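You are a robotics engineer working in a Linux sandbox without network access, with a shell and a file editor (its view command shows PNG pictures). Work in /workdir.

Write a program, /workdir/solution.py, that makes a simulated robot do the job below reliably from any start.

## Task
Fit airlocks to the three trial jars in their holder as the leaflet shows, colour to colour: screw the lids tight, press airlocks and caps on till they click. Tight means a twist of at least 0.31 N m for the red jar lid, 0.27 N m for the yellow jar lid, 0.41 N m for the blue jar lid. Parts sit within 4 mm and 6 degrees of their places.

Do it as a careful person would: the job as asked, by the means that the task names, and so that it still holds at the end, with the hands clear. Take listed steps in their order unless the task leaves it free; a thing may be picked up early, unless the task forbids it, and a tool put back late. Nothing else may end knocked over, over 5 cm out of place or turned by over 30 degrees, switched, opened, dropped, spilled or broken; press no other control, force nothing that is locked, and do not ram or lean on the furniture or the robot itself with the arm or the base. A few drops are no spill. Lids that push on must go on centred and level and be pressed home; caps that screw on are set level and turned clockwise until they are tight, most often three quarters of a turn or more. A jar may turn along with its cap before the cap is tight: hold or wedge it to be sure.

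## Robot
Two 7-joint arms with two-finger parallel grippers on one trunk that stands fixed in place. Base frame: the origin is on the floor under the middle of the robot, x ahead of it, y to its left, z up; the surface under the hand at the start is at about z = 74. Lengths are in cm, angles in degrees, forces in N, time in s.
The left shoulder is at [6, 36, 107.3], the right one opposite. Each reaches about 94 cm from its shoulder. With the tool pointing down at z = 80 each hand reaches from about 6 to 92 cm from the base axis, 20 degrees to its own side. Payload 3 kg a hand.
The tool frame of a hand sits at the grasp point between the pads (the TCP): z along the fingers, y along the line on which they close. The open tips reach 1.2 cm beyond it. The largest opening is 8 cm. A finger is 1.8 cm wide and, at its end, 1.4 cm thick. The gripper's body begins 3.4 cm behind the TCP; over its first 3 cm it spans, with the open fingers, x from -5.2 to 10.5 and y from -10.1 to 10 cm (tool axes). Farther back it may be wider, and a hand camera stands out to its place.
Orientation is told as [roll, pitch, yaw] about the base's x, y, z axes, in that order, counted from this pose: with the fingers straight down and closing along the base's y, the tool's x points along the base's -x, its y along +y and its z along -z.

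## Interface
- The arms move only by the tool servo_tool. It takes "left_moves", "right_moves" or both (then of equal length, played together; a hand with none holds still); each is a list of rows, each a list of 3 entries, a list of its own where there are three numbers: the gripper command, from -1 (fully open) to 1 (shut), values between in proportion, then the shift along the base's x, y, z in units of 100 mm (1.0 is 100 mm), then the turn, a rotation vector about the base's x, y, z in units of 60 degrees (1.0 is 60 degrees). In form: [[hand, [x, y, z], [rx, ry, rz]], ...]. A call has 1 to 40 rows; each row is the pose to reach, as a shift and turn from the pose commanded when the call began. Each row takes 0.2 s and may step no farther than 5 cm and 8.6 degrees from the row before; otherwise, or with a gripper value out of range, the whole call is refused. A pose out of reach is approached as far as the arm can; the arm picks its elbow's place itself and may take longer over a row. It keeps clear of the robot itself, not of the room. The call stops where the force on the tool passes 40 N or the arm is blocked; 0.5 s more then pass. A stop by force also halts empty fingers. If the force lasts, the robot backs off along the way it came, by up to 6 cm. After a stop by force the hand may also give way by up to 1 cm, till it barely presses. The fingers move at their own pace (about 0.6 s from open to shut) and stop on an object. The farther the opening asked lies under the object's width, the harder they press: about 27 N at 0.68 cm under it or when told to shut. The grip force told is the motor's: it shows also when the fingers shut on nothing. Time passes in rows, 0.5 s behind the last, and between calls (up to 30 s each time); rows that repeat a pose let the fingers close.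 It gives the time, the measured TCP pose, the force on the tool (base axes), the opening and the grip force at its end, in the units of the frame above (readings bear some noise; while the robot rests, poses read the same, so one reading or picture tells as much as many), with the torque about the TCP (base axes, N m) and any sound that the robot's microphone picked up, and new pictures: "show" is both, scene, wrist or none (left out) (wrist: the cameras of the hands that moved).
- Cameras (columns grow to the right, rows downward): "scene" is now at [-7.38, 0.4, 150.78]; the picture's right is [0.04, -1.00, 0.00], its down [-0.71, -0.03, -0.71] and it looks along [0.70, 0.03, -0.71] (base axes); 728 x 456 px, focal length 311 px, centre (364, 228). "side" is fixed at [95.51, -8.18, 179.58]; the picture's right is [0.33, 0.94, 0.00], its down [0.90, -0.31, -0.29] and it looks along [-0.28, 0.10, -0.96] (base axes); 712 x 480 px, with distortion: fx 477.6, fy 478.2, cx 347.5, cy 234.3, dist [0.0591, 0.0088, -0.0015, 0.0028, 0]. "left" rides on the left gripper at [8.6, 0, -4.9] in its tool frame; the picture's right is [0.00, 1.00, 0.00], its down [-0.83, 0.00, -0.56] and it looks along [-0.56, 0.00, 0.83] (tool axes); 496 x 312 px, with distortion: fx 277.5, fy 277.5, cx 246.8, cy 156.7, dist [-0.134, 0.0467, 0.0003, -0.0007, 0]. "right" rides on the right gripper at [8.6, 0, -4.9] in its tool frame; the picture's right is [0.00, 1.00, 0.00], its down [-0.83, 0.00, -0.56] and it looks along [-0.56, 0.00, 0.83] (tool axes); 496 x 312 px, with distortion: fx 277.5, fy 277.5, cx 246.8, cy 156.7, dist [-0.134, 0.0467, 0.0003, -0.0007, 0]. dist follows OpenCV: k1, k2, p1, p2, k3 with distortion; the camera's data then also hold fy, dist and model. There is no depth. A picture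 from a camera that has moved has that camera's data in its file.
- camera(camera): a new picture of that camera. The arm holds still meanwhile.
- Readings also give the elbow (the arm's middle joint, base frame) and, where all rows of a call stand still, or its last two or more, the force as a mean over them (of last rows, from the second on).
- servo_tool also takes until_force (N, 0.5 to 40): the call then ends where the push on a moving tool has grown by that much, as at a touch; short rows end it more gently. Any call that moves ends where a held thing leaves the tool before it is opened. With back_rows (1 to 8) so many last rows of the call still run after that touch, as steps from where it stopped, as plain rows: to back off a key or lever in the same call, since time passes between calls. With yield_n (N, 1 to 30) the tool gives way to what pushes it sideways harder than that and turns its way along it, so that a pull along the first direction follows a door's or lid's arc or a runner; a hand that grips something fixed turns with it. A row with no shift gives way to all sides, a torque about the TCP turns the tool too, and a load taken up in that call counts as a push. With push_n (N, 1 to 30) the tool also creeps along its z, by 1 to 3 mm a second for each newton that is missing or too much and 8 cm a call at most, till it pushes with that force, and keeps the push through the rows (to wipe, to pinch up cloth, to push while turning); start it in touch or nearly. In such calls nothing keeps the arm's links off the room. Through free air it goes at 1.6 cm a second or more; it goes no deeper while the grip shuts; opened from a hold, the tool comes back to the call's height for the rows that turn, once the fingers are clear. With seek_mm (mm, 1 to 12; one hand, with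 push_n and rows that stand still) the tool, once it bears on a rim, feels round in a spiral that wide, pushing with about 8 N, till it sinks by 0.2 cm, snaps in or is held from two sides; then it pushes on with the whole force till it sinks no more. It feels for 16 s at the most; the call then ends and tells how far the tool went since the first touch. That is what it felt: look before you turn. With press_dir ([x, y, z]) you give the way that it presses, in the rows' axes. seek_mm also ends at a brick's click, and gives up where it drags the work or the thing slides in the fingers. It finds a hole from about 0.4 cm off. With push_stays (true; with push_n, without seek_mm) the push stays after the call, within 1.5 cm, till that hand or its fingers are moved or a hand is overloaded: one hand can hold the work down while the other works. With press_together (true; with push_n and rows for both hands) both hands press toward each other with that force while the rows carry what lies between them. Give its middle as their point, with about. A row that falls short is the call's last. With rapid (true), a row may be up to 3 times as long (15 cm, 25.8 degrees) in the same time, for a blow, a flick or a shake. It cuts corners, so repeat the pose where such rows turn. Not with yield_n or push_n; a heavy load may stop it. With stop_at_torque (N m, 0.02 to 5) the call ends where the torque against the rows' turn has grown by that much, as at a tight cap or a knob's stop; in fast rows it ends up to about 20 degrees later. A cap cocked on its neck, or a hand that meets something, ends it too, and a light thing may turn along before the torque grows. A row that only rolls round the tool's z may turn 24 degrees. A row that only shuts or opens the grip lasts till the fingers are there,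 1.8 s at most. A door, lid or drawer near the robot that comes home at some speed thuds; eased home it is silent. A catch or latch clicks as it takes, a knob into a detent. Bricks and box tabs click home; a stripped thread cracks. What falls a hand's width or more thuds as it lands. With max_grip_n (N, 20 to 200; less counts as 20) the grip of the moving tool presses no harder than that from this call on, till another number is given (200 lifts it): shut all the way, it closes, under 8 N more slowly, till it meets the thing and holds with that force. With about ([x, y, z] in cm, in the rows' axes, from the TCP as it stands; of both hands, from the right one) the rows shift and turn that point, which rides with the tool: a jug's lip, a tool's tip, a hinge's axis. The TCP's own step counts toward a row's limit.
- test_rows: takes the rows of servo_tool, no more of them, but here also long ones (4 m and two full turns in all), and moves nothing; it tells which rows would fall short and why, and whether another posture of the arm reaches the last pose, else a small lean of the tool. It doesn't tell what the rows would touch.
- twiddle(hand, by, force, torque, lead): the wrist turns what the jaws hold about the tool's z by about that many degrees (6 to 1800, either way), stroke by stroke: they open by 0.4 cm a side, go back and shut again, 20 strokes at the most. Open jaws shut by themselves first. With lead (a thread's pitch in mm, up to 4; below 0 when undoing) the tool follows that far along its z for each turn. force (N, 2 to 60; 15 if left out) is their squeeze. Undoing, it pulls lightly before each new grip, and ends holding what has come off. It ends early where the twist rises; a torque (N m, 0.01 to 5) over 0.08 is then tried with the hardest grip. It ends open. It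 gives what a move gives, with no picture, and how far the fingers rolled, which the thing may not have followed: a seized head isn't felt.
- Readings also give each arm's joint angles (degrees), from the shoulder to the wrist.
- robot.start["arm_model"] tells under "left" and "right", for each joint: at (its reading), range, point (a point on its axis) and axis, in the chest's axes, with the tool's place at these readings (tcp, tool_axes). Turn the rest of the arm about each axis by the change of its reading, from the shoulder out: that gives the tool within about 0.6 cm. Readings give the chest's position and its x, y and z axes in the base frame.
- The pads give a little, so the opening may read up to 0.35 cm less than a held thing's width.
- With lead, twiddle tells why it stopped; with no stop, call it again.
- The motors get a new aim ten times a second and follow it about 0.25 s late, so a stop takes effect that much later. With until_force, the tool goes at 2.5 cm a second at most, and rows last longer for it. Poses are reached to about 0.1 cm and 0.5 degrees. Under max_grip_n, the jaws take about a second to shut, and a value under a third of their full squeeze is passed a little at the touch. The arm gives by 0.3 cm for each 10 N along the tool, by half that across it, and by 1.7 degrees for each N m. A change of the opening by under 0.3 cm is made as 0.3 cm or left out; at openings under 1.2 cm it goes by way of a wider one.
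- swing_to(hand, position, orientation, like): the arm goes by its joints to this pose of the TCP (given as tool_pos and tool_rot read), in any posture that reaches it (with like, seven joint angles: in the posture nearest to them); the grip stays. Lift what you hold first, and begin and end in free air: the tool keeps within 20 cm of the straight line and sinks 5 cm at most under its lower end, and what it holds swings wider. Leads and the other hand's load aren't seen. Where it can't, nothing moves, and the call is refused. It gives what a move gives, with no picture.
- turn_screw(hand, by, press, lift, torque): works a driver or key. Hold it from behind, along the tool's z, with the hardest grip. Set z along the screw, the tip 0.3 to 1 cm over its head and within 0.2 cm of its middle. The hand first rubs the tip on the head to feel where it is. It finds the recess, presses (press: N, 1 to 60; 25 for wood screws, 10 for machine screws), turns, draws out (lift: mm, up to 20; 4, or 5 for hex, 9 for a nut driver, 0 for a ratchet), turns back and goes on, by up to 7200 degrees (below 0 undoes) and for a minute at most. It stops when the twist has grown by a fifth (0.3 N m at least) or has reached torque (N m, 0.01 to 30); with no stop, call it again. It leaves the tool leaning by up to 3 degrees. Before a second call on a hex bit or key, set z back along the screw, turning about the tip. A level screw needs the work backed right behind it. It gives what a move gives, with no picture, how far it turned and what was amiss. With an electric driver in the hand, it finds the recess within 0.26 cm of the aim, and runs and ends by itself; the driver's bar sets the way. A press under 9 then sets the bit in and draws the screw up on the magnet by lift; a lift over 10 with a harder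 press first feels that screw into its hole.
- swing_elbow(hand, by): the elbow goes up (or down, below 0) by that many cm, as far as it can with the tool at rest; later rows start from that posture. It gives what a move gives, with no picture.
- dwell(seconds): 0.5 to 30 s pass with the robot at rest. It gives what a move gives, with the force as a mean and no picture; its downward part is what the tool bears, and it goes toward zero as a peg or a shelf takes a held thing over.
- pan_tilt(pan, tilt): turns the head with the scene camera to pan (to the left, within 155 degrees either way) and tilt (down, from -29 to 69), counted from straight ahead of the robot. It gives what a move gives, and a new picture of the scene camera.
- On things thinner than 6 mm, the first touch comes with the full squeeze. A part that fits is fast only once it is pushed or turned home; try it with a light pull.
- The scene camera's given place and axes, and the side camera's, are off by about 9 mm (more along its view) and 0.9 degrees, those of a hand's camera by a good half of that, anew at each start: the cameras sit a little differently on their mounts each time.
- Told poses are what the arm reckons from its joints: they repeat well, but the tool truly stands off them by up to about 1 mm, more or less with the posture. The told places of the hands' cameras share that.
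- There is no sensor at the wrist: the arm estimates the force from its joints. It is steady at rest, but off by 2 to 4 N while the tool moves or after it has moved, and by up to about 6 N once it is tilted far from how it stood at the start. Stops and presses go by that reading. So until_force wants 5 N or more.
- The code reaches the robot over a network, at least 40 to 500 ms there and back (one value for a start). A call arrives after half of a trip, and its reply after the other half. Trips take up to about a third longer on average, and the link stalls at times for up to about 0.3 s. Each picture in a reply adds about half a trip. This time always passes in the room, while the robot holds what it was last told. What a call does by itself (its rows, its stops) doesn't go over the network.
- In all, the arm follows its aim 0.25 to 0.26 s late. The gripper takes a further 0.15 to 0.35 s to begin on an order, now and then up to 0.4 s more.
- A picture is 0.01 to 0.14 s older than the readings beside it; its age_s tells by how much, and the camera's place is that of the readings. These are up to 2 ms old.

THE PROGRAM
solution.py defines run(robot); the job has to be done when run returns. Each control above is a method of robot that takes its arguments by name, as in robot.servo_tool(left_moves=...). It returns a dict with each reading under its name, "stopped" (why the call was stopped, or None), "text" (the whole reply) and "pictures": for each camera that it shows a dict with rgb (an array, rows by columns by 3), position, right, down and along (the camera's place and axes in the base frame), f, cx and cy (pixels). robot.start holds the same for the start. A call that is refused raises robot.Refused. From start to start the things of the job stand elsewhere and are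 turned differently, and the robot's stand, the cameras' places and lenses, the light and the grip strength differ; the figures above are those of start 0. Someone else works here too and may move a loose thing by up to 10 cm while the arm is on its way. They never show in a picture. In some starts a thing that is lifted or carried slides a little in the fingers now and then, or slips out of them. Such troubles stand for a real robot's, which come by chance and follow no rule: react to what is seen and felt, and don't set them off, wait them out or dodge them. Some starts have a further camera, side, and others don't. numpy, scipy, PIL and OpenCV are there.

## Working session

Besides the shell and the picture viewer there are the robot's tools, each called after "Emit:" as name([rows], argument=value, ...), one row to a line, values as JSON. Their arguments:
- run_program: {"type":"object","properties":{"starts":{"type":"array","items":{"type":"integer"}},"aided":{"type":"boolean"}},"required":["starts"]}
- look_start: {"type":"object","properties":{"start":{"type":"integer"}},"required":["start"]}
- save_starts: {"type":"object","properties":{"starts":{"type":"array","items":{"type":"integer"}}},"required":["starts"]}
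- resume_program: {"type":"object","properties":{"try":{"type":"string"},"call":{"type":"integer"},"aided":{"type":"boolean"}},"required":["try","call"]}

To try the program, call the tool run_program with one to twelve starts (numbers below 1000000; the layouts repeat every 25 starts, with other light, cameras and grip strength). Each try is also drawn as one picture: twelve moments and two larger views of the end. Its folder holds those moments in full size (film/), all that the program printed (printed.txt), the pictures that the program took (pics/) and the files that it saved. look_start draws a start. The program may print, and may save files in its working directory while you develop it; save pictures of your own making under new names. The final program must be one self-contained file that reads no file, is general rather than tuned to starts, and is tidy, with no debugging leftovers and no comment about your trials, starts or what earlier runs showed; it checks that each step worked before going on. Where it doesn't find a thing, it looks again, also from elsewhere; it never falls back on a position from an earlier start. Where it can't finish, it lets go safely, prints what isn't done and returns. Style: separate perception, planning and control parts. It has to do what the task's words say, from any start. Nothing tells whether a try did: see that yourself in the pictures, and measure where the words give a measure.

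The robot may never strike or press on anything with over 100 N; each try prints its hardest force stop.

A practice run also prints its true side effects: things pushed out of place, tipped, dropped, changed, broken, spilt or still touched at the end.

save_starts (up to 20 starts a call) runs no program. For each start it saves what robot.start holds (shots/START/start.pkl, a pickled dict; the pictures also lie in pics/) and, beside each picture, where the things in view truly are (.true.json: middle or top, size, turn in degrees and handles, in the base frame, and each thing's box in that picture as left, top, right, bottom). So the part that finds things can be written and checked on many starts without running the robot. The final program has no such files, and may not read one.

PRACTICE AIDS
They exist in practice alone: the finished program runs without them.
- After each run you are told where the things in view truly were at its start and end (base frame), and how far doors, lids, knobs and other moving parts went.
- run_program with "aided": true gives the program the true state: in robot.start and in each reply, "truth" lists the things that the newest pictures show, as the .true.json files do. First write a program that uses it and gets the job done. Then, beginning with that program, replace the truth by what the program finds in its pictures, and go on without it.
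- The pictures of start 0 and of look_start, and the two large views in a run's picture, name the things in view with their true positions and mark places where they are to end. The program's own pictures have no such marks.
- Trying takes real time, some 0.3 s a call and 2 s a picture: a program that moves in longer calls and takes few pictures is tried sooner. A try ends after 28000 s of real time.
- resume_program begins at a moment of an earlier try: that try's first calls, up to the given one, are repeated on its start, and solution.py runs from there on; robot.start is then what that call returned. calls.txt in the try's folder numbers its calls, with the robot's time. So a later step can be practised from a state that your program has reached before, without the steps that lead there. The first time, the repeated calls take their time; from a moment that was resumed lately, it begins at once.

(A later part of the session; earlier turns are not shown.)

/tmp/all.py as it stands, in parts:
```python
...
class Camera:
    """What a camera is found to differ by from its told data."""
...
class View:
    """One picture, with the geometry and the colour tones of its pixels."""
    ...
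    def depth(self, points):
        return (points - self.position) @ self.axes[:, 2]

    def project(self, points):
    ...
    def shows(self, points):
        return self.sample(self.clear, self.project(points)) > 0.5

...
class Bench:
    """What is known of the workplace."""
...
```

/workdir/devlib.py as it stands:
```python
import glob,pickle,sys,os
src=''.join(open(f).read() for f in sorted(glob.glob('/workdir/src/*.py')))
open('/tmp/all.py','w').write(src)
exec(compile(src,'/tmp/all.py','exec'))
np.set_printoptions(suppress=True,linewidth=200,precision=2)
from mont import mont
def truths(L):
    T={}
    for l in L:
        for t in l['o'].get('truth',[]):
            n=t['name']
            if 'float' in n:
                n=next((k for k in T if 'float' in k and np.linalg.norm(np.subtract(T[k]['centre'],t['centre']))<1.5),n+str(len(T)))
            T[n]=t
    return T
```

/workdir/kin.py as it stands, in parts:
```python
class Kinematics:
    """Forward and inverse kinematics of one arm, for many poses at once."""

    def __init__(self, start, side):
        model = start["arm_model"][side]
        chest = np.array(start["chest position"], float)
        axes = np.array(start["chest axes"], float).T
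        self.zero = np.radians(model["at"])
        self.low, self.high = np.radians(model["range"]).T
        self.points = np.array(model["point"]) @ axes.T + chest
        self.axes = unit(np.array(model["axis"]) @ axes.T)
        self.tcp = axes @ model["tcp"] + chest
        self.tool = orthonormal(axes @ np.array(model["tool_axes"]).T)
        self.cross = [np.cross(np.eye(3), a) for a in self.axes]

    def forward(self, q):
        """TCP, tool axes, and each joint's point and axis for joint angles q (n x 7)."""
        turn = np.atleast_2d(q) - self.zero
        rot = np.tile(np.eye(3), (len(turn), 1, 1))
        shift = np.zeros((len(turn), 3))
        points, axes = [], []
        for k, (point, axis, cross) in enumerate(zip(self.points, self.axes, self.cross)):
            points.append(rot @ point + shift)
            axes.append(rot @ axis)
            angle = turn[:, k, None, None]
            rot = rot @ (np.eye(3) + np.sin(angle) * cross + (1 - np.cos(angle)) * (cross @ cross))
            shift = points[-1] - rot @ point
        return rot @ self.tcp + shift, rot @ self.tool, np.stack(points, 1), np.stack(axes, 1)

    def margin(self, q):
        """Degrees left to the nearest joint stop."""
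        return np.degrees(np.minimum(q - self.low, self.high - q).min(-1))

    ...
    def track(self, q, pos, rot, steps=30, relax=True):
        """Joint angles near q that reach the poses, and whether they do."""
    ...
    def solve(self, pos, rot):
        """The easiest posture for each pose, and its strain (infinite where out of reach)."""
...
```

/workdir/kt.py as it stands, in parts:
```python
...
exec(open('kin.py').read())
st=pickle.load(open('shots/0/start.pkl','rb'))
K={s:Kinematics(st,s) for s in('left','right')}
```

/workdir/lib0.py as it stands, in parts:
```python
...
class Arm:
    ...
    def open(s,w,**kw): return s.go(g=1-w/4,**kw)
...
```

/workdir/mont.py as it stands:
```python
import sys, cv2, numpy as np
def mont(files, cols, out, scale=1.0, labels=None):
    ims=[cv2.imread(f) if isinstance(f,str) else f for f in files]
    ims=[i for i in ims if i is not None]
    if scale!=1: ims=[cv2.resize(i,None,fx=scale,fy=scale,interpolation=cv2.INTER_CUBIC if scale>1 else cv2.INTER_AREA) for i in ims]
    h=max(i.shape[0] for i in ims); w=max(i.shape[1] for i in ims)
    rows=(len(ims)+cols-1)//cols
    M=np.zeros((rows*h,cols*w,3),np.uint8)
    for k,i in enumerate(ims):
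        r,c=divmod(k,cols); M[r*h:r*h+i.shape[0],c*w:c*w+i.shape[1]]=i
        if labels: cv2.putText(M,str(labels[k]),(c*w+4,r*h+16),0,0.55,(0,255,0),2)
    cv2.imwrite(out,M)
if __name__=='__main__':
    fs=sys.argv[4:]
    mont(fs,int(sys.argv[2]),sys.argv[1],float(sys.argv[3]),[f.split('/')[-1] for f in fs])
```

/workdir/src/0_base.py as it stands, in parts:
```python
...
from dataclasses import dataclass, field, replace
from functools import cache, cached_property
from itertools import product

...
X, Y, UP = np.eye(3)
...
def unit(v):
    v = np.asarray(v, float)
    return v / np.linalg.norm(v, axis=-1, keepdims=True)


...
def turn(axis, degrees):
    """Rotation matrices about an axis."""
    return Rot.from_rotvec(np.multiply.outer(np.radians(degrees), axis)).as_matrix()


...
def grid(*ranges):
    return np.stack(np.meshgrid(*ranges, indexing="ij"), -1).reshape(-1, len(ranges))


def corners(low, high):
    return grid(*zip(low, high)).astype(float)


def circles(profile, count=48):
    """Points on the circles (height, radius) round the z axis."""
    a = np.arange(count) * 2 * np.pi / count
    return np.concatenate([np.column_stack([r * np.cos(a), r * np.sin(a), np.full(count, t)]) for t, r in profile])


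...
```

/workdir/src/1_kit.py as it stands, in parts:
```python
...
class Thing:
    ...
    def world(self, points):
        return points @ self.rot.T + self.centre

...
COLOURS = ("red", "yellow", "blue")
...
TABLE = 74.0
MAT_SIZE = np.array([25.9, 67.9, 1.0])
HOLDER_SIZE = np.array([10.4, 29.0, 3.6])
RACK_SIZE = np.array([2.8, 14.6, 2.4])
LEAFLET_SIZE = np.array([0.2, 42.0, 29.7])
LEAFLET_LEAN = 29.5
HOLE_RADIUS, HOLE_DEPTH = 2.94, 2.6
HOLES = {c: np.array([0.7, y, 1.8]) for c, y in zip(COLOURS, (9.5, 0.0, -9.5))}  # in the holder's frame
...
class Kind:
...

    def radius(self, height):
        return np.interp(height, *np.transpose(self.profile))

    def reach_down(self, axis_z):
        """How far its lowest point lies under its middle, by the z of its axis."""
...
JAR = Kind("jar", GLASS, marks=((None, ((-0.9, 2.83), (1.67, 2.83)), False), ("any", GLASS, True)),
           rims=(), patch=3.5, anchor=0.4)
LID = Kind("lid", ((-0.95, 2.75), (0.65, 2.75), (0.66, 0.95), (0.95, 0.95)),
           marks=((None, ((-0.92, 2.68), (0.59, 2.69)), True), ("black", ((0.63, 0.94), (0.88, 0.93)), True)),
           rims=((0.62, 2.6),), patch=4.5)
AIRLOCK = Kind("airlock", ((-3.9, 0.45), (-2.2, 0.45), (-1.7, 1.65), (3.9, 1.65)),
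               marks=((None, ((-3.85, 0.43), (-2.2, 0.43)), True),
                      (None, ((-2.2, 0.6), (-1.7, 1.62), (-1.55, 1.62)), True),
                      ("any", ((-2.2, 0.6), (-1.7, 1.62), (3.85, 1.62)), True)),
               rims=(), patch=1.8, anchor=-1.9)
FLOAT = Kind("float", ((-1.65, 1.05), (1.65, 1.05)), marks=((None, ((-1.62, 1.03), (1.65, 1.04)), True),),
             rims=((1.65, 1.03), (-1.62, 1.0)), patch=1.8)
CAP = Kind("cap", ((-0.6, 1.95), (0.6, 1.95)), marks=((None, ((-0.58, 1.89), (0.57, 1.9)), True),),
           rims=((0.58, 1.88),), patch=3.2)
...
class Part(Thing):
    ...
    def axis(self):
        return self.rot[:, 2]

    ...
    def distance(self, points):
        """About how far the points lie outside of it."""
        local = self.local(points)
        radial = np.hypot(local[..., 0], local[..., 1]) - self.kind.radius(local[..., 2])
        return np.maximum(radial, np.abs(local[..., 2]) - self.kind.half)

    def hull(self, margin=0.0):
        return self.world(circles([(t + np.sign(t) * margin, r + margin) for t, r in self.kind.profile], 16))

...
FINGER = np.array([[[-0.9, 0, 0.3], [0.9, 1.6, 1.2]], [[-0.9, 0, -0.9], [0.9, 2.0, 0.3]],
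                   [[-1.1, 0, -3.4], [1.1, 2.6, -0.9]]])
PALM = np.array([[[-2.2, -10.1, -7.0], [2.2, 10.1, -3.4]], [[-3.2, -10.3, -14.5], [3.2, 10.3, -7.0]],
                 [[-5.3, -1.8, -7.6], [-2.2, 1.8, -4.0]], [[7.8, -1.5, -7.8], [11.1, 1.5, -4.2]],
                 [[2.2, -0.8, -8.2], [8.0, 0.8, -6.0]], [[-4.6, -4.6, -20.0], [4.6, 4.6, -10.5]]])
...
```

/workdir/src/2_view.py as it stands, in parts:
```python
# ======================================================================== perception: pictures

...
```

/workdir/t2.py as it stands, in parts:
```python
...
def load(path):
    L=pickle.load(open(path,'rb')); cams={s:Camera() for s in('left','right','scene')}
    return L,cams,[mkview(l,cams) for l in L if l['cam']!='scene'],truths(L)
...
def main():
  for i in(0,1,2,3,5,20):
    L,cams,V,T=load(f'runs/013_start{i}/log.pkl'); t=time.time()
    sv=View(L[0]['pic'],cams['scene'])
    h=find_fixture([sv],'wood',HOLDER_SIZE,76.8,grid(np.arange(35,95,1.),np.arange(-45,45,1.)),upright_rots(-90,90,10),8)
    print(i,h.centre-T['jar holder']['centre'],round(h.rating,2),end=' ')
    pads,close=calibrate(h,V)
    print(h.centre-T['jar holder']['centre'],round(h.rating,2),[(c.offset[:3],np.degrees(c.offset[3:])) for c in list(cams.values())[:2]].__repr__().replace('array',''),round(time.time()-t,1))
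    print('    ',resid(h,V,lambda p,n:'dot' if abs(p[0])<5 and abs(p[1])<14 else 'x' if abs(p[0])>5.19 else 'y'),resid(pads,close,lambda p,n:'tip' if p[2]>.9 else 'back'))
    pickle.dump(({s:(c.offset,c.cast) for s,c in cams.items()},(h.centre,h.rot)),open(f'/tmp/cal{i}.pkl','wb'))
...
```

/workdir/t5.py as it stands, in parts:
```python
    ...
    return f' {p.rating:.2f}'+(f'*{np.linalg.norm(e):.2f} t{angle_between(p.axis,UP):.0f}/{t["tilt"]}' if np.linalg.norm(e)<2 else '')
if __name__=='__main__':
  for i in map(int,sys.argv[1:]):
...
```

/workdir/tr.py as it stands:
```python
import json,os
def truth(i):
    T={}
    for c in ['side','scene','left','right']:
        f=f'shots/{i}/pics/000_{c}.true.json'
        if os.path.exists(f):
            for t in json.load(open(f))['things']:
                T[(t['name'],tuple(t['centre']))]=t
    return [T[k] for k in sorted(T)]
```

```bash
cd /workdir && { echo; echo; echo "# ======================================================================== planning: the arms and the room"; echo; cat kin.py; } > src/5_room.py && python - <<'E'
s=open('src/5_room.py').read()
s=s.replace("turn = np.atleast_2d(q) - self.zero","change = np.atleast_2d(q) - self.zero").replace("len(turn)","len(change)").replace("turn[:, k, None, None]","change[:, k, None, None]")
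s=s.replace('''        self.cross = [np.cross(np.eye(3), a) for a in self.axes]
''','''        self.cross = [np.cross(np.eye(3), a) for a in self.axes]
        self.bulge = 1 if side == "right" else -1
''')
s=s.replace('''    def margin(self, q):''','''    def links(self, q):
        """The middles of balls of LINK_RADIUS that fill the wrist and the forearm."""
        tcp, tool, points, axes = self.forward(q)
        wrist, bulge, forearm = points[:, 5], 7 * self.bulge * axes[:, 5], -axes[:, 4]
        forearm = forearm * np.sign(np.sum(forearm * (points[:, 3] - wrist), 1, keepdims=True))
        head = tcp - 22 * tool[..., 2]
        return np.stack([head, (head + wrist) / 2, wrist, wrist + bulge, wrist + bulge + 7 * forearm,
                         wrist + bulge / 2 + 14 * forearm, wrist + 21 * forearm, wrist + 28 * forearm], 1)

    def margin(self, q):''')
s=s.replace("class Kinematics:","LINK_RADIUS = 5.8\n\n\nclass Kinematics:")
s+='''

def surface(boxes, step):
    """Points on the outside of some boxes."""
    clouds = []
    for low, high in boxes:
        cloud = grid(*(np.linspace(a, b, int(np.ceil((b - a) / step)) + 1) for a, b in zip(low, high)))
        clouds.append(cloud[np.any(np.isclose(cloud, low) | np.isclose(cloud, high), 1)])
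    return np.concatenate(clouds)


PALM_POINTS, FINGER_POINTS = surface(PALM, 1.8), surface(FINGER, 0.75)


def finger_points(opening):
    one = FINGER_POINTS + opening / 2 * Y
    return np.concatenate([one, one * [1, -1, 1]])


def placed(points, positions, rots):
    """The points of a tool, at each of its poses."""
    return points @ rots.transpose(0, 2, 1) + positions[:, None]


def box_distance(thing, size, points):
    out = np.abs(thing.local(points)) - size / 2
    return np.linalg.norm(np.maximum(out, 0), axis=-1) + np.minimum(out.max(-1), 0)


class Room:
    """What the hands have to keep clear of: the bench's fixtures and the given parts."""

    def __init__(self, bench, parts):
        self.bench, self.parts = bench, list(parts)
        self.clutter = cKDTree(bench.clutter)

    def height(self, points):
        return np.minimum(points[..., 2] - TABLE, box_distance(self.bench.mat, MAT_SIZE, points))

    def leaflet_distance(self, points):
        """The leaflet counts as solid from its face back to the wall."""
        leaflet = self.bench.leaflet
        local, ahead = leaflet.local(points), (points - leaflet.centre) @ unit(leaflet.rot[:, 0] * [1, 1, 0])
        sheet = np.maximum(-local[..., 0], np.abs(local[..., 1]) - LEAFLET_SIZE[1] / 2)
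        top = leaflet.world(LEAFLET_SIZE * UP / 2)[2]
        return np.minimum(np.maximum(sheet, points[..., 2] - top) - LEAFLET_SIZE[0], WALL_BEHIND_LEAFLET - ahead)

    def distance(self, points, most):
        """From each set of points to the nearest thing that stands on the table, up to a limit."""
        bench = self.bench
        near = np.minimum(self.leaflet_distance(points).min(-1), most)
        low, high = points.min((0, 1)), points.max((0, 1))

        def within(thing, reach):
            return np.linalg.norm(thing.centre - np.clip(thing.centre, low, high)) < reach + most

        for thing, size in ((bench.holder, HOLDER_SIZE), (bench.rack, RACK_SIZE)):
            if within(thing, np.linalg.norm(size) / 2):
                near = np.minimum(near, box_distance(thing, size, points).min(-1))
        for part in self.parts:
            if within(part, np.hypot(part.kind.half, part.kind.widest)):
                near = np.minimum(near, part.distance(points).min(-1))
        return near

    def cloth_distance(self, points, most):
        return np.minimum(self.clutter.query(points[:, ::3], distance_upper_bound=most)[0].min(-1), most)

    def hand_room(self, positions, rots, opening, most=1.5):
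        """How much room the hand has at each pose; below 0 it touches something."""
        fingers, palm = (placed(points, positions, rots) for points in (finger_points(opening), PALM_POINTS))
        room = np.minimum(self.distance(fingers, most), self.distance(palm, most + 0.4) - 0.4)
        room = np.minimum(room, self.height(palm).min(-1) - 0.3)
        return np.where(self.height(fingers).min(-1) < 0.1, -np.inf, room)

    def link_room(self, kinematics, q, most=3.0):
        balls = kinematics.links(q)
        return np.minimum(self.distance(balls, most + LINK_RADIUS), self.height(balls).min(-1)) - LINK_RADIUS
'''
open('src/5_room.py','w').write(s)
s=open('src/1_kit.py').read()
s=s.replace("LEAFLET_LEAN = 29.5\n","LEAFLET_LEAN, WALL_BEHIND_LEAFLET = 29.5, 13.5\n")
s=s.replace('''        """About how far the points lie outside of it."""
        local = self.local(points)
        radial = np.hypot(local[..., 0], local[..., 1]) - self.kind.radius(local[..., 2])
        return np.maximum(radial, np.abs(local[..., 2]) - self.kind.half)
''','''        """How far the points lie outside of it; below 0 inside."""
        local = self.local(points)
        radius, height = np.hypot(local[..., 0], local[..., 1]), local[..., 2]
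        near = np.inf
        for (low, first), (high, second) in pairwise(self.kind.profile):
            out, over = radius - max(first, second), np.maximum(low - height, height - high)
            near = np.minimum(near, np.where((out > 0) & (over > 0), np.hypot(out, over), np.maximum(out, over)))
        return near
''')
s=s.replace('''    def radius(self, height):
        return np.interp(height, *np.transpose(self.profile))

''','')
open('src/1_kit.py','w').write(s)
s=open('src/0_base.py').read()
s=s.replace("import product","import pairwise, product")
open('src/0_base.py','w').write(s)
E
cat > src/6_plan.py <<'E'


# ======================================================================== planning: grasps

@dataclass(eq=False)
class Grasp:
    """The tool's pose in the frame of a part."""
    offset: np.ndarray
    rot: np.ndarray
    width: float
    cost: float = 0.0
    direct: bool = True  # whether the part can be fitted from it

    def poses(self, centres, rots):
        return centres + rots @ self.offset, rots @ self.rot


def across(kind, height, slant, side=-1, short=0.0, cost=0.0, direct=True):
    """Jaws across the part at a height, the tool slanted from its axis, the camera toward the top (1) or foot (-1)."""
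    z = -turn(Y, slant) @ UP
    rot = np.column_stack([np.cross(side * Y, z), side * Y, z])
    return Grasp(height * UP + short * X, rot, 2 * kind.widest, cost, direct)


def lengthwise(height, short, width, side):
    """Jaws on the two ends of a part."""
    rot = np.column_stack([np.cross(side * UP, -X), side * UP, -X])
    return Grasp(height * UP + short * X, rot, width, 1.5, False)


@cache
def grasps(kind):
    """The ways to hold a kind of part, the better ones first."""
    slants = [(slant, side) for slant in range(0, 136, 15) for side in (-1, 1) if slant or side < 0]
    if kind is JAR:
        found = [across(kind, t, slant, side, 0, slant / 200 + 0.15 * (side > 0) + abs(t - 2.4) / 10, slant <= 90 and t > 0)
                 for t in (2.4, 1.0, -1.5, -3.5) for slant, side in slants]
    elif kind is AIRLOCK:
        found = [across(kind, t, slant, side, short, abs(slant - 25) / 150 + abs(t - 2.4) / 12 + short / 3,
                        slant <= (75 if side < 0 else 15) and t > 0)
                 for t in (2.4, 1.0, -0.6) for slant, side in slants for short in (0, 0.6)]
        found += [lengthwise(0.85, 1.8, 6.1, side) for side in (-1, 1)]
    elif kind is FLOAT:
        found = [across(kind, t, slant, side, short, slant / 200 + 0.1 * (side > 0) + abs(t - 1.6) / 5 + short / 4,
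                        slant <= 90 and t > 0.5)
                 for t in (1.7, 1.2, 0.0) for slant, side in slants for short in (0, 0.4, 0.7) if slant or not short]
        found += [lengthwise(0, 0.45, 3.3, side) for side in (-1, 1)]
    else:
        base = 1.4 - kind.half
        found = [across(kind, base + slant / 120, slant, side, 0, slant / 30, slant == 0 or kind is CAP)
                 for slant, side in slants if slant <= 30]
    body = Part.at(kind, "white", np.zeros(3), UP)
    found = [grasp for grasp in found if body.distance(PALM_POINTS @ grasp.rot.T + grasp.offset).min() > 0.3]
    return sorted(found, key=lambda grasp: grasp.cost)


@dataclass
class Stance:
    """A pose of the tool at a part, the way in to it, and the posture that reaches it."""
    position: np.ndarray
    rot: np.ndarray
    back: np.ndarray
    joints: np.ndarray
    opening: float
    cost: float


def best_stance(kinematics, room, positions, rots, width, backs, costs):
    """The easiest of some tool poses to reach: down from above to a point back of it, and in from there."""
    openings, rooms = np.zeros(len(rots)), np.full(len(rots), -np.inf)
    for gap, worth in ((0.8, 0.0), (0.35, -0.45)):
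        opening, todo = min(width + 2 * gap, 8.0), np.nonzero(rooms < 0.5)[0]
        free = np.full(len(todo), np.inf)
        for share, lift in ((0, 0), (0.5, 0), (1, 0), (1, 4), (1, 9)):
            keep = free > 0.05
            todo, free = todo[keep], free[keep]
            if len(todo):
                at = positions[todo] + share * backs[todo] + lift * UP
                free = np.minimum(free, room.hand_room(at, rots[todo], opening))
        better = (free > 0.05) & (free + worth > rooms[todo])
        openings[todo[better]], rooms[todo[better]] = opening, free[better] + worth
    fits = np.nonzero(np.isfinite(rooms))[0]
    if not len(fits):
        return None
    positions, rots, backs = positions[fits], rots[fits], backs[fits]
    cloth = room.cloth_distance(placed(np.r_[PALM_POINTS, finger_points(width)], positions, rots), 3.0)
    costs = costs[fits] + 0.5 * (1.5 - rooms[fits]) ** 2 + 0.3 * (3 - cloth) ** 2
    joints, strain = kinematics.solve(positions, rots)
    above, reached = kinematics.track(joints, positions + backs + 3 * UP, rots, 10, False)
    links = np.minimum(room.link_room(kinematics, joints), room.link_room(kinematics, above))
    margin = np.minimum(kinematics.margin(joints), kinematics.margin(above))
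    costs = np.where(reached & (links > 0.5) & (margin > 4), costs + strain + 0.1 * (3 - links), np.inf)
    k = costs.argmin()
    if np.isfinite(costs[k]):
        return Stance(positions[k], rots[k], backs[k], joints[k], openings[fits][k], costs[k])
    return None


def spun(part, angles):
    """The part's axes, rolled about its axis from where x is as steep as it can be."""
    x = UP - part.axis * part.axis[2] if abs(part.axis[2]) < 0.999 else X - part.axis * part.axis[0]
    return np.column_stack([unit(x), np.cross(part.axis, unit(x)), part.axis]) @ turn(UP, angles)


def pick_stance(kinematics, room, part, grasp):
    positions, rots = grasp.poses(part.centre, spun(part, np.arange(0, 360, 7.5)))
    down = rots[:, 2, 2] < -0.5
    positions, rots = positions[down], rots[down]
    askew = 3 * np.abs(rots[:, 2, 1] if abs(part.axis[2]) > 0.1 or grasp.width != 2 * part.kind.widest else rots[:, 2, 1]) ** 2
    return best_stance(kinematics, room, positions, rots, grasp.width, -4.5 * rots[..., 2], askew)


def fit_stance(kinematics, room, goal, grasp):
    """How to hold a part at its goal. A float is let go as deep in its cup as the fingers allow."""
    positions, rots = grasp.poses(goal.centre, spun(goal, np.arange(0, 360, 15.0)))
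    costs = np.zeros(len(rots))
    if goal.kind is FLOAT:
        tips = (finger_points(grasp.width) @ rots[0].T + positions[0])[:, 2].min()
        rise = max(0.0, goal.centre[2] + SEATS[CAP] - SEATS[FLOAT] + RIM_OVER_CAP + 0.3 - tips)
        if rise > 3.6:
            return None
        positions, costs = positions + rise * UP, costs + 0.2 * rise
    if goal.kind is LID:
        return None if False else best_stance(kinematics, room, positions, rots, grasp.width, np.tile(3 * UP, (len(rots), 1)), costs)
    return best_stance(kinematics, room, positions, rots, grasp.width, np.tile(4.5 * UP, (len(rots), 1)), costs)


SEATS = {JAR: 2.8, LID: 8.0, AIRLOCK: 11.0, FLOAT: 12.2, CAP: 14.6}  # fitted middles over the holder's top
RIM_OVER_CAP = 0.3


@dataclass
class Plan:
    part: Part
    side: str
    grasp: Grasp
    pick: Stance
    cost: float


def plan_pick(kinematics, room, part, goal):
    """The best way to take a part so that it can be fitted at its goal; with no goal, just to take it."""
    best = None
    for grasp in grasps(part.kind):
        if best and grasp.cost + 0.15 > best.cost:
            break
        if goal and not grasp.direct:
            continue
        for side, arm in kinematics.items():
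            pick = pick_stance(arm, room, part, grasp)
            if not pick or best and grasp.cost + pick.cost > best.cost:
                continue
            place = fit_stance(arm, room, goal, grasp) if goal else None
            cost = grasp.cost + pick.cost + (place.cost if place else np.inf if goal else 0)
            if cost < (best.cost if best else np.inf):
                best = Plan(part, side, grasp, pick, cost)
    return best
E
cat > t6.py <<'E'
from devlib import *
from tr import truth
import time
st=pickle.load(open('shots/0/start.pkl','rb')); K={s:Kinematics(st,s) for s in('left','right')}
HC={1:(64,11),10:None,18:None}
def scene(i,sign):
    T=truth(i); h=[t['centre'] for t in T if t['name']=='jar holder']
    if not h:
        c=[t['centre'] for t in T if t['name']=='straining cloth']; h=[np.array(c[0])+[-3,51.1,0]]
    h=np.array([h[0][0],h[0][1],76.8]); I=np.eye(3)
    B=Bench(Thing(None,h,I),Thing(None,h+[5,0,-2.3],I),Thing(None,h+[14,-25,-.6],I),Thing(None,h+[29.75,0,10.25],turn(Y,29.5)),np.concatenate([h+[3,-51,0]+circles([(-2,7),(0,5),(2,3)]),h+[25,57,0]+circles([(-2,9),(0,7),(2,4)])]))
    for t in T:
        n=t['name']; k=FLOAT if 'float' in n else JAR if 'trial' in n else LID if 'lid' in n else CAP if 'cap' in n else AIRLOCK if n.endswith('airlock') else None
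        if not k: continue
        c=np.array(t['centre']); tl=t['tilt']
        if tl==0: ax=UP
        elif 80<=tl<=100: ax=turn(UP,t['yaw']+90*sign)@turn(Y,90 if tl==90 else tl)@UP
        else:
            A=[turn(UP,a)@turn(Y,tl)@UP for a in range(0,360,10)]; R=Room(B,[])
            ax=max(A,key=lambda a:min(R.height(Part.at(k,'red',c,a).hull()[None]).min(),R.distance(Part.at(k,'red',c,a).hull()[None],1)[0]))
        B.parts.append(Part.at(k,n.split()[0],c,ax))
    return B
if __name__=='__main__':
  for i in map(int,sys.argv[1:]):
   for sign in (1,-1):
    B=scene(i,sign); t0=time.time(); out=''; done=[]
    for k in (JAR,LID,AIRLOCK,FLOAT,CAP):
        todo=sorted([p for p in B.parts if p.kind is k],key=lambda p:(abs(p.axis[2])>.95,-p.centre[2]))
        for j,p in enumerate(todo):
            col=p.colour if k is not FLOAT else COLOURS[j]
            goal=Part.at(k,p.colour,B.holder.world(HOLES[col])+SEATS[k]*UP,UP)
            if sign==1 or abs(p.axis[2])<.2:
              R=Room(B,[q for q in B.parts if q is not p]); pl=plan_pick(K,R,p,goal); tag=''
              if not pl: pl=plan_pick(K,R,p,None); tag='STAGE'
              if not pl or tag or pl.cost>1.2:
                d=B.holder.local(p.centre); out+=f' | {k.name}({d[0]:.0f},{d[1]:.0f}) '+(f'{tag} {pl.side[0]} {pl.cost:.1f}'+(' LEN' if pl.grasp.width!=2*k.widest else '') if pl else 'NONE')
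            B.parts[B.parts.index(p)]=goal
    print(i,sign,round(time.time()-t0),out,flush=True)
E
export OMP_NUM_THREADS=1 OPENBLAS_NUM_THREADS=1; timeout 550 python t6.py 0 3
```

```text
0 1 81  | jar(27,27) NONE | airlock(19,-1)  l 1.7 | airlock(30,-32) NONE | float(13,-37)  r 1.8 | float(20,-17) NONE
0 -1 32  | jar(27,27) NONE | airlock(30,-32) STAGE r 2.1 LEN | float(13,-37)  r 1.6 | float(20,-17) NONE
3 1 146  | jar(28,33) STAGE l 1.0 | airlock(17,-26) NONE | airlock(21,-17) STAGE r 2.0 LEN | float(8,-14)  r 1.3
3 -1 20  | jar(28,33) STAGE l 0.6 | airlock(17,-26) STAGE r 3.2 LEN | airlock(21,-17) STAGE r 1.6 LEN
```

```bash
cd /workdir && cat > t7.py <<'E'
from t6 import *
def why(i,sign,kind,near,placed_kinds=()):
    B=scene(i,sign); p=min((q for q in B.parts if q.kind is kind),key=lambda q:np.linalg.norm(B.holder.local(q.centre)[:2]-near))
    others=[q for q in B.parts if q is not p and q.kind not in placed_kinds]+[Part.at(k,c,B.holder.world(HOLES[c])+SEATS[k]*UP,UP) for k in placed_kinds for c in COLOURS]
    R=Room(B,others); arm=K['left' if p.centre[1]>5 else 'right']; rows=[]
    for g in grasps(kind):
        P,Rr=g.poses(p.centre,spun(p,np.arange(0,360,7.5))); d=Rr[:,2,2]<-.5; P,Rr=P[d],Rr[d]
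        if not len(P): continue
        r=R.hand_room(P,Rr,min(8,g.width+.7)); ok=r>-1.5
        if not ok.any(): continue
        P,Rr,r=P[ok],Rr[ok],r[ok]; q,s=arm.solve(P,Rr); lk=R.link_room(arm,q)
        for a,b,c,e,f in zip(r,s,lk,Rr,arm.margin(q)): rows.append((a,b,c,f,*g.offset[[2,0]],*e[:,2],*e[:,0]))
    rows=np.array(rows); print(i,sign,kind.name,p.centre,p.axis,len(rows),'free',(rows[:,0]>.05).sum(),'ik',np.isfinite(rows[:,1]).sum())
    r=rows[np.isfinite(rows[:,1])]; print(r[np.argsort(-np.minimum(r[:,0],r[:,2]-.4))[:3]])
if __name__=='__main__':
    why(0,1,JAR,(27,27)); why(0,1,AIRLOCK,(30,-32),(JAR,LID)); why(0,1,FLOAT,(20,-17),(JAR,LID,AIRLOCK)); why(3,1,AIRLOCK,(17,-26),(JAR,LID))
E
python t7.py
```

```text
0 1 jar [90.6 33.3 76.7] [ 1.   -0.02  0.  ] 20 free 4 ik 6
[[-0.82  0.    2.1  35.35 -3.5   0.    0.5  -0.12 -0.86 -0.87 -0.05 -0.5 ]
 [-0.82  0.01  2.88 34.07 -3.5   0.    0.5  -0.12 -0.86  0.87  0.05  0.5 ]
 [-1.    0.    3.   34.94 -3.5   0.    0.5   0.1  -0.86  0.86 -0.08  0.5 ]]
0 1 airlock [ 94.2 -26.4  75.7] [0.09 1.   0.  ] 116 free 65 ik 7
[[-0.55  0.22  0.06 18.53  0.85  1.8   0.61 -0.05 -0.79  0.79 -0.07  0.61]
 [-0.56  0.21 -0.01 18.8   0.85  1.8   0.7  -0.06 -0.71  0.7  -0.06  0.71]
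 [-0.57  0.66  1.3  10.5   0.85  1.8   0.5  -0.04 -0.87 -0.86  0.08 -0.5 ]]
0 1 float [ 84.  -11.3  75.1] [ 1.   -0.03  0.  ] 20 free 2 ik 14
[[-0.31  0.14 -0.51 21.96  1.7   0.7   0.26 -0.01 -0.97 -0.97  0.03 -0.26]
 [-0.45  0.15 -0.52 21.38  1.7   0.4   0.26 -0.01 -0.97 -0.97  0.03 -0.26]
 [-0.94  0.   -0.46 32.75  0.    0.7   0.5  -0.02 -0.87 -0.87  0.03 -0.5 ]]
3 1 airlock [ 76.4 -19.7  76.6] [-0.28 -0.96  0.  ] 261 free 2 ik 240
[[ 0.1   0.1   3.   24.29  0.85  1.8  -0.37  0.11 -0.92  0.89 -0.25 -0.38]
 [ 0.1   0.1   3.   24.31  0.85  1.8  -0.37  0.11 -0.92 -0.89  0.25  0.38]
 [ 0.01  0.    3.   36.5   0.85  1.8  -0.25  0.07 -0.97 -0.93  0.27  0.26]]
```

```bash
cd /workdir && python - <<'E'
s=open('src/5_room.py').read()
a=s.index('def finger_points'); b=s.index('def box_distance')
s=s[:a]+'''def finger_points(openings):
    one = FINGER_POINTS + np.multiply.outer(openings, Y)[..., None, :] / 2
    return np.concatenate([one, one * [1, -1, 1]], -2)


def placed(points, positions, rots):
    """The points of a tool, at each of its poses."""
    return points @ rots.transpose(0, 2, 1) + positions[:, None]


'''+s[b:]
a=s.index('    def distance(self, points, most):')
s=s[:a]+'''    def distance(self, points, most):
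        """From each set of points to the nearest thing that stands on the table, up to a limit."""
        near = np.minimum(self.leaflet_distance(points), most)
        low, high = points.min((0, 1)), points.max((0, 1))
        for hull, distance in self.solids:
            first, last = hull.min(0) - most, hull.max(0) + most
            if np.all((first < high) & (last > low)):
                close = np.all((points > first) & (points < last), -1)
                near[close] = np.minimum(near[close], distance(points[close]))
        return near.min(-1)

    def cloth_distance(self, points, most):
        return np.minimum(self.clutter.query(points[:, ::4], distance_upper_bound=most)[0].min(-1), most)

    def hand_room(self, positions, rots, openings, most=1.5):
        """How much room the hand has at each pose; below 0 it touches something."""
        fingers, palm = (placed(points, positions, rots) for points in (finger_points(openings), PALM_POINTS))
        room = np.where(self.height(fingers).min(-1) < 0.1, -np.inf, self.height(palm).min(-1) - 0.25)
        rest = room > 0
        if rest.any():
            near = np.minimum(self.distance(fingers[rest], most), self.distance(palm[rest], most + 0.3) - 0.3)
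            room[rest] = np.minimum(room[rest], near)
        return room

    def link_room(self, kinematics, q, most=3.0):
        balls = kinematics.links(q)
        return np.minimum(self.distance(balls, most + LINK_RADIUS), self.height(balls).min(-1)) - LINK_RADIUS
'''
s=s.replace('''        self.bench, self.parts = bench, list(parts)
        self.clutter = cKDTree(bench.clutter)
''','''        self.bench, self.clutter = bench, cKDTree(bench.clutter)
        self.solids = [(part.hull(), part.distance) for part in parts]
        for thing, size in ((bench.holder, HOLDER_SIZE), (bench.rack, RACK_SIZE)):
            self.solids.append((thing.world(corners(-size / 2, size / 2)), partial(box_distance, thing, size)))
''')
open('src/5_room.py','w').write(s)
s=open('src/0_base.py').read()
s=s.replace("import cache, cached_property","import cache, cached_property, partial")
open('src/0_base.py','w').write(s)
s=open('src/1_kit.py').read()
s=s.replace('''

@dataclass(eq=False)
class Part''','''SEATS = {JAR: 2.8, LID: 8.0, AIRLOCK: 11.0, FLOAT: 12.2, CAP: 14.6}  # fitted middles, over the holder's top


@dataclass(eq=False)
class Part''')
open('src/1_kit.py','w').write(s)
E
cat > src/6_plan.py <<'E'


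# ======================================================================== planning: grasps

@dataclass(eq=False)
class Grasp:
    """The tool's pose in the frame of a part."""
    offset: np.ndarray
    rot: np.ndarray
    width: float
    cost: float = 0.0


def across(kind, height, slant, side=-1, short=0.0, cost=0.0):
    """Jaws across a part, the tool slanted from its axis, the camera toward its top (1) or its foot (-1)."""
    z = -turn(Y, slant) @ UP
    return Grasp(height * UP + short * X, np.column_stack([np.cross(side * Y, z), side * Y, z]), 2 * kind.widest, cost)


def lengthwise(height, short, width, skew, lean, side, cost):
    """Jaws on the two ends of a part, turned from its axis by the skew and leaning about their closing line."""
    axes = turn(X, skew) @ turn(UP, lean) @ np.column_stack([np.cross(side * UP, -X), side * UP, -X])
    return Grasp(height * UP + short * X, axes, width, cost)


def clear_of(kind, grasps):
    body = Part.at(kind, "white", np.zeros(3), UP)
    return [grasp for grasp in grasps if body.distance(PALM_POINTS @ grasp.rot.T + grasp.offset).min() > 0.3]


def slants(most, step):
    return [(slant, side) for slant in np.arange(0, most + 1, step) for side in (-1, 1) if slant or side < 0]


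@cache
def fitting_grasps(kind):
    """The ways to hold a part from which it can be fitted; the hand's camera has to see what matters."""
    if kind is JAR:
        found = [across(kind, t, slant, side, 0, slant / 200 + 0.15 * (side > 0) + abs(t - 2.3) / 5)
                 for t in (2.3, 2.8) for slant, side in slants(90, 15)]
    elif kind is AIRLOCK:
        found = [across(kind, t, slant, side, short, abs(slant - 30) / 100 + abs(t - 2.4) / 10 + short / 3)
                 for t in (2.4, 1.0) for slant, side in slants(70, 10) for short in (0, 0.6) if side < 0]
    elif kind is FLOAT:
        found = [across(kind, t, slant, side, short, slant / 200 + 0.1 * (side > 0) + abs(t - 1.7) / 5 + short / 4)
                 for t in (1.7, 1.2) for slant, side in slants(90, 10) for short in (0, 0.4, 0.7) if slant or not short]
    else:
        found = [across(kind, 1.4 - kind.half, 0)]
    return clear_of(kind, found)


@cache
def moving_grasps(kind):
    """The ways to hold a part that do for getting it out of a tight place."""
    if kind in (LID, CAP):
        return [across(kind, 1.4 - kind.half + slant / 100, slant, side, short, slant / 60 + short / 2)
                for slant, side in slants(40, 10) for short in (0, 0.4)]
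    heights = {JAR: (2.3, 0, -2.3, -4.2), AIRLOCK: (3.3, 1.5, -0.8), FLOAT: (1.5, 0.8, 0, -0.8, -1.5)}[kind]
    found = [across(kind, t, slant, side, short, abs(t) / kind.half / 3 + short / 3)
             for t in heights for slant, side in slants(150, 10) for short in (0.3, 0.7)]
    leans = list(product(range(-50, 51, 10), (-1, 1)))
    if kind is AIRLOCK:
        found += [lengthwise(0.85, 1.8, 6.1, skew, 0, side, 1.0) for skew in (-8, 0, 8) for side in (-1, 1)]
        found += [lengthwise(1.1, 0.5, 6.5, skew, lean, side, 0.8) for skew in (-30, 30) for lean, side in leans]
    if kind is FLOAT:
        found += [lengthwise(0, short, 3.3 + abs(skew) / 35, skew, 0, side, 0.3 + abs(skew) / 40)
                  for short in (0.35, 0.75) for skew in (-20, 0, 20) for side in (-1, 1)]
    return clear_of(kind, found)


@dataclass
class Stance:
    """A pose of the tool at a part, the way back from it, and the arm and the posture that reach it."""
    grasp: Grasp
    position: np.ndarray
    rot: np.ndarray
    back: np.ndarray
    cost: float
    opening: float = 0.0
    side: str = None
    joints: np.ndarray = None


def stack(stances, *names):
    return (np.array([getattr(stance, name) for stance in stances]) for name in names)


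def with_room(room, stances):
    """Those stances that the open hand can come down to, each with its opening and the cost of tight room."""
    positions, rots, backs = stack(stances, "position", "rot", "back")
    widths = np.array([stance.grasp.width for stance in stances])
    openings, worth = widths.copy(), np.full(len(stances), -np.inf)
    for gap, loss in ((0.35, 0.45), (0.8, 0.0)):
        opening = np.minimum(widths + 2 * gap, 8.0)
        free = np.where(np.isfinite(worth) | (gap < 0.5), np.inf, 0)
        for share, lift in ((0, 0), (0.5, 0), (1, 0), (1, 4), (1, 9)):
            k = np.nonzero(free > 0.03)[0]
            if len(k):
                at = positions[k] + share * backs[k] + lift * UP
                free[k] = np.minimum(free[k], room.hand_room(at, rots[k], opening[k]))
        better = (free > 0.03) & (free - loss > worth)
        openings[better], worth[better] = opening[better], free[better] - loss
    k = np.nonzero(np.isfinite(worth))[0]
    cloth = room.cloth_distance(placed(np.r_[PALM_POINTS, finger_points(widths[0])], positions[k], rots[k]), 2.5)
    costs = 0.4 * (1.5 - worth[k]) ** 2 + 0.4 * (2.5 - cloth) ** 2
    return [replace(stances[j], opening=openings[j], cost=stances[j].cost + cost) for j, cost in zip(k, costs)]


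def within_reach(side, kinematics, room, stances):
    """Those stances that an arm reaches, each with its posture and the cost of its strain."""
    positions, rots, backs = stack(stances, "position", "rot", "back")
    joints, strain = kinematics.solve(positions, rots)
    before, reached = kinematics.track(joints, positions + backs, rots, 10, False)
    links = np.minimum(room.link_room(kinematics, joints), room.link_room(kinematics, before))
    margin = np.minimum(kinematics.margin(joints), kinematics.margin(before))
    costs = np.where(reached & (links > 0.5) & (margin > 4), strain + 0.1 * (3 - links), np.inf)
    return [replace(stance, side=side, joints=q, cost=stance.cost + cost)
            for stance, q, cost in zip(stances, joints, costs) if np.isfinite(cost)]


def best_stance(arms, room, stances, further=lambda stance: 0.0):
    """The cheapest stance that one of the arms can take, counting the cost of what follows from it."""
    stances, best = sorted(stances, key=lambda stance: stance.cost), None
    for first in range(0, len(stances), 250):
        if best and stances[first].cost + 0.2 > best.cost:
            break
        roomy = [stance for stance in with_room(room, stances[first:first + 250]) if not best or stance.cost < best.cost]
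        reached = [stance for arm in arms.items() for stance in within_reach(*arm, room, roomy)] if roomy else []
        for stance in sorted(reached, key=lambda stance: stance.cost):
            if best and stance.cost + 0.05 > best.cost:
                break
            stance.cost += further(stance)
            if stance.cost < (best.cost if best else np.inf):
                best = stance
    return best


def spun(part, step):
    """The part's axes rolled about its axis, from where x is as steep as it can be."""
    lead = UP if abs(part.axis[2]) < 0.999 else X
    x = unit(lead - part.axis * (part.axis @ lead))
    return np.column_stack([x, np.cross(part.axis, x), part.axis]) @ turn(UP, np.arange(0, 360, step))


def from_above(part, grasps, step=7.5):
    """The stances at a part that rests on the bench. Jaws that close level are preferred."""
    frames, found = spun(part, step), []
    for grasp in grasps:
        positions, rots = part.centre + frames @ grasp.offset, frames @ grasp.rot
        lowest = placed(corners(*PALM[0]), positions, rots)[..., 2].min(1)
        for k in np.nonzero((rots[:, 2, 2] < -0.45) & (lowest > TABLE + 0.25))[0]:
            found.append(Stance(grasp, positions[k], rots[k], -4.5 * rots[k, :, 2], grasp.cost + 3 * rots[k, 2, 1] ** 2))
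    return found


def at_goal(goal, grasp):
    """The stances that hold a part at its goal. A float is let go as deep in its cup as the fingers allow."""
    frames, rise = spun(goal, 15), 0.0
    positions, rots = goal.centre + frames @ grasp.offset, frames @ grasp.rot
    if goal.kind is FLOAT:
        rim = goal.centre[2] - SEATS[FLOAT] + SEATS[AIRLOCK] + AIRLOCK.half
        rise = max(0.0, rim + 0.35 - placed(finger_points(grasp.width), positions, rots)[..., 2].min())
    return [Stance(grasp, position + rise * UP, rot, 4.5 * UP, 0.3 * rise)
            for position, rot in zip(positions, rots) if rise < 3.7]


def plan_fitting(arms, room, part, goal):
    """The best stance to take a part from which it can go straight to its goal."""
    @cache
    def cost_at_goal(grasp, side):
        stance = best_stance({side: arms[side]}, room, at_goal(goal, grasp))
        return stance.cost if stance else np.inf

    stances = from_above(part, fitting_grasps(part.kind))
    return best_stance(arms, room, stances, lambda stance: cost_at_goal(stance.grasp, stance.side))


def plan_moving(arms, room, part):
    return best_stance(arms, room, from_above(part, moving_grasps(part.kind)))
E
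python - <<'E'
s=open('/workdir/t6.py').read()
s=s[:s.index("if __name__")]+'''def tagof(B,p,s,kind):
    d=B.holder.local(p.centre); g=s.grasp if s else None
    return f' | {p.kind.name}({d[0]:.0f},{d[1]:.0f}) {kind}'+(f' {s.side[0]} {s.cost:.1f}'+(f' L{g.width:.1f}' if g.width!=2*p.kind.widest else '') if s else '')
if __name__=='__main__':
  for i in map(int,sys.argv[1:]):
   for sign in (1,-1):
    B=scene(i,sign); B0=scene(i,sign); t0=time.time(); out=''
    for k in (JAR,LID,AIRLOCK,FLOAT,CAP):
        todo=sorted([p for p in B.parts if p.kind is k],key=lambda p:(abs(p.axis[2])>.95,-p.centre[2]))
        while todo:
            goal=lambda p:Part.at(k,p.colour,B.holder.world(HOLES[p.colour if k is not FLOAT else COLOURS[len(todo)-1]])+SEATS[k]*UP,UP)
            R=lambda p:Room(B,[q for q in B.parts if q is not p]); s=None
            for p in todo:
                if sign<0 and abs(p.axis[2])>.2: s=Stance(None,0,0,0,0); break
                s=plan_fitting(K,R(p),p,goal(p))
                if s: break
            if s and s.cost>2: out+=tagof(B,p,s,'')
            if not s:
                for p in todo:
                    s=plan_moving(K,R(p),p)
                    if s: break
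                if s: out+=tagof(B,p,s,'STAGE')
                else:
                    s=plan_moving(K,Room(B,[q for q in B0.parts if np.linalg.norm(q.centre-p.centre)>.01]),p); out+=tagof(B,p,s,'EARLY' if s else 'NONE')
            B.parts[B.parts.index(p)]=goal(p); todo.remove(p)
    print(i,sign,round(time.time()-t0),out,flush=True)
'''
open('/workdir/t6.py','w').write(s)
E
export OMP_NUM_THREADS=1 OPENBLAS_NUM_THREADS=1; (timeout 570 python t6.py 0 1 2 3 4 5 > /tmp/o1 2>&1 & timeout 570 python t6.py 11 12 13 14 15 17 > /tmp/o2 2>&1; wait; cat /tmp/o1 /tmp/o2)
```

```text
0 1 65  | jar(27,27) STAGE l 0.6 | airlock(30,-32) NONE | float(20,-17) EARLY r 1.3 | cap(12,-15) STAGE r 0.4
0 -1 12  | airlock(30,-32) STAGE r 1.3 L6.1 | float(20,-17) EARLY r 1.3
1 1 86  | airlock(20,4) STAGE l 1.8 L6.5 | airlock(28,-29) STAGE r 1.5 L6.5 | cap(6,-19) STAGE r 0.1
1 -1 8  | jar(28,32) STAGE l 0.4 | airlock(20,4) STAGE l 1.0 L6.5 | airlock(28,-29) STAGE r 2.1 L6.5 | airlock(13,-42) STAGE r 0.2 | float(5,-36)  r 2.7
2 1 64  | airlock(10,-25) STAGE r 1.0 L6.1 | airlock(18,-9) STAGE r 0.5 | airlock(17,-26) STAGE r 1.5 L6.1 | cap(11,-10) STAGE r 0.5
2 -1 6  | airlock(10,-25) STAGE r 1.0 L6.1 | airlock(17,-26) STAGE r 1.6 L6.5
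3 1 123  | jar(28,33) STAGE l 0.2 | airlock(17,-26) STAGE r 1.6 L6.1 | airlock(21,-17) STAGE r 1.2 L6.1 | cap(16,-10) STAGE r 0.2 | cap(-10,-5) STAGE l 0.4
3 -1 3  | airlock(17,-26) STAGE r 1.3 L6.5 | airlock(21,-17) STAGE r 1.1 L6.1
4 1 58  | cap(17,-5) STAGE r 0.4
4 -1 3  | airlock(11,-16) STAGE r 0.5 | float(6,-36)  r 2.5
5 1 28  | lid(-11,28) STAGE r 0.2 | airlock(17,-17) STAGE r 0.8 L6.5 | airlock(26,-42) STAGE r 0.2
5 -1 10  | airlock(17,-17) STAGE r 0.8 L6.5 | airlock(8,-29) STAGE r 0.4
11 1 104  | airlock(13,-14) STAGE r 0.3 | airlock(35,-20) NONE | cap(10,-6) STAGE r 0.5
11 -1 3  | airlock(13,-14) STAGE r 0.5 | airlock(22,-24) STAGE r 0.4 | airlock(35,-20) NONE
12 1 70  | float(20,-23)  r 2.8 | cap(-9,-7) STAGE l 0.3
12 -1 3  | jar(27,32) STAGE l 0.3 | float(20,-23) STAGE r 0.3
13 1 74  | airlock(20,-18) STAGE r 1.0 L6.1 | float(20,-32)  r 2.1 | cap(9,-9) STAGE r 0.5
13 -1 6  | airlock(12,-43) STAGE r 0.2 | airlock(20,-18) STAGE r 1.0 L6.1 | float(20,-32)  r 2.1
14 1 69  | airlock(11,-19) STAGE r 1.2 L6.5 | airlock(10,-25) STAGE r 1.5 L6.1 | airlock(29,-32) STAGE r 2.2 L6.5 | float(20,-25) STAGE r 0.3 | cap(10,14) STAGE l 0.4
14 -1 13  | airlock(29,-32) STAGE r 1.3 L6.5 | airlock(10,-25) NONE | airlock(11,-19) STAGE r 1.0 L6.1 | float(20,-25)  r 3.0
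15 1 81  | airlock(15,3) STAGE l 1.2 | airlock(18,-24) NONE | float(20,-13) EARLY r 1.0 | cap(12,-12) STAGE r 0.4
15 -1 4  | airlock(18,-24) STAGE r 0.6 | float(20,-13) EARLY r 1.0
17 1 57  | airlock(9,-28) STAGE r 1.0 L6.1 | airlock(21,-26) STAGE r 0.6 | airlock(21,-20) STAGE r 1.1 L6.1
17 -1 4  | airlock(9,-28) STAGE r 1.0 L6.1 | airlock(21,-20) STAGE r 1.0 L6.1
```

```bash
cd /workdir && cat > t1.py <<'E'
from t6 import *
ims=[]
for i,c in ((11,(33,-20)),(14,(10,-22)),(15,(18,-24)),(22,(18,-23)),(19,(19,-15)),(6,(24,-30))):
    B=scene(i,1); st=pickle.load(open(f'shots/{i}/start.pkl','rb')); P=B.holder.world(np.array([*c,-1.])); row=[]
    for n in ('side','scene','right'):
        if n not in st['pictures']: continue
        v=View(st['pictures'][n],Camera()); p=v.project(P)
        if not v.shows(P[None])[0]: continue
        k=300/(26*v.focal[0]/v.depth(P)); M=np.array([[k,0,150-k*p[0]],[0,k,150-k*p[1]]])
        im=cv2.warpAffine(v.rgb[:,:,::-1],M,(300,300),flags=cv2.INTER_CUBIC); cv2.putText(im,f'{i} {n}',(3,14),0,.5,(0,255,0)); row.append(im)
    ims+=row[:2]
mont(ims,5,'v/a.png')
E
rm -f v/a.png; python t1.py
```

```text
(no output)
```

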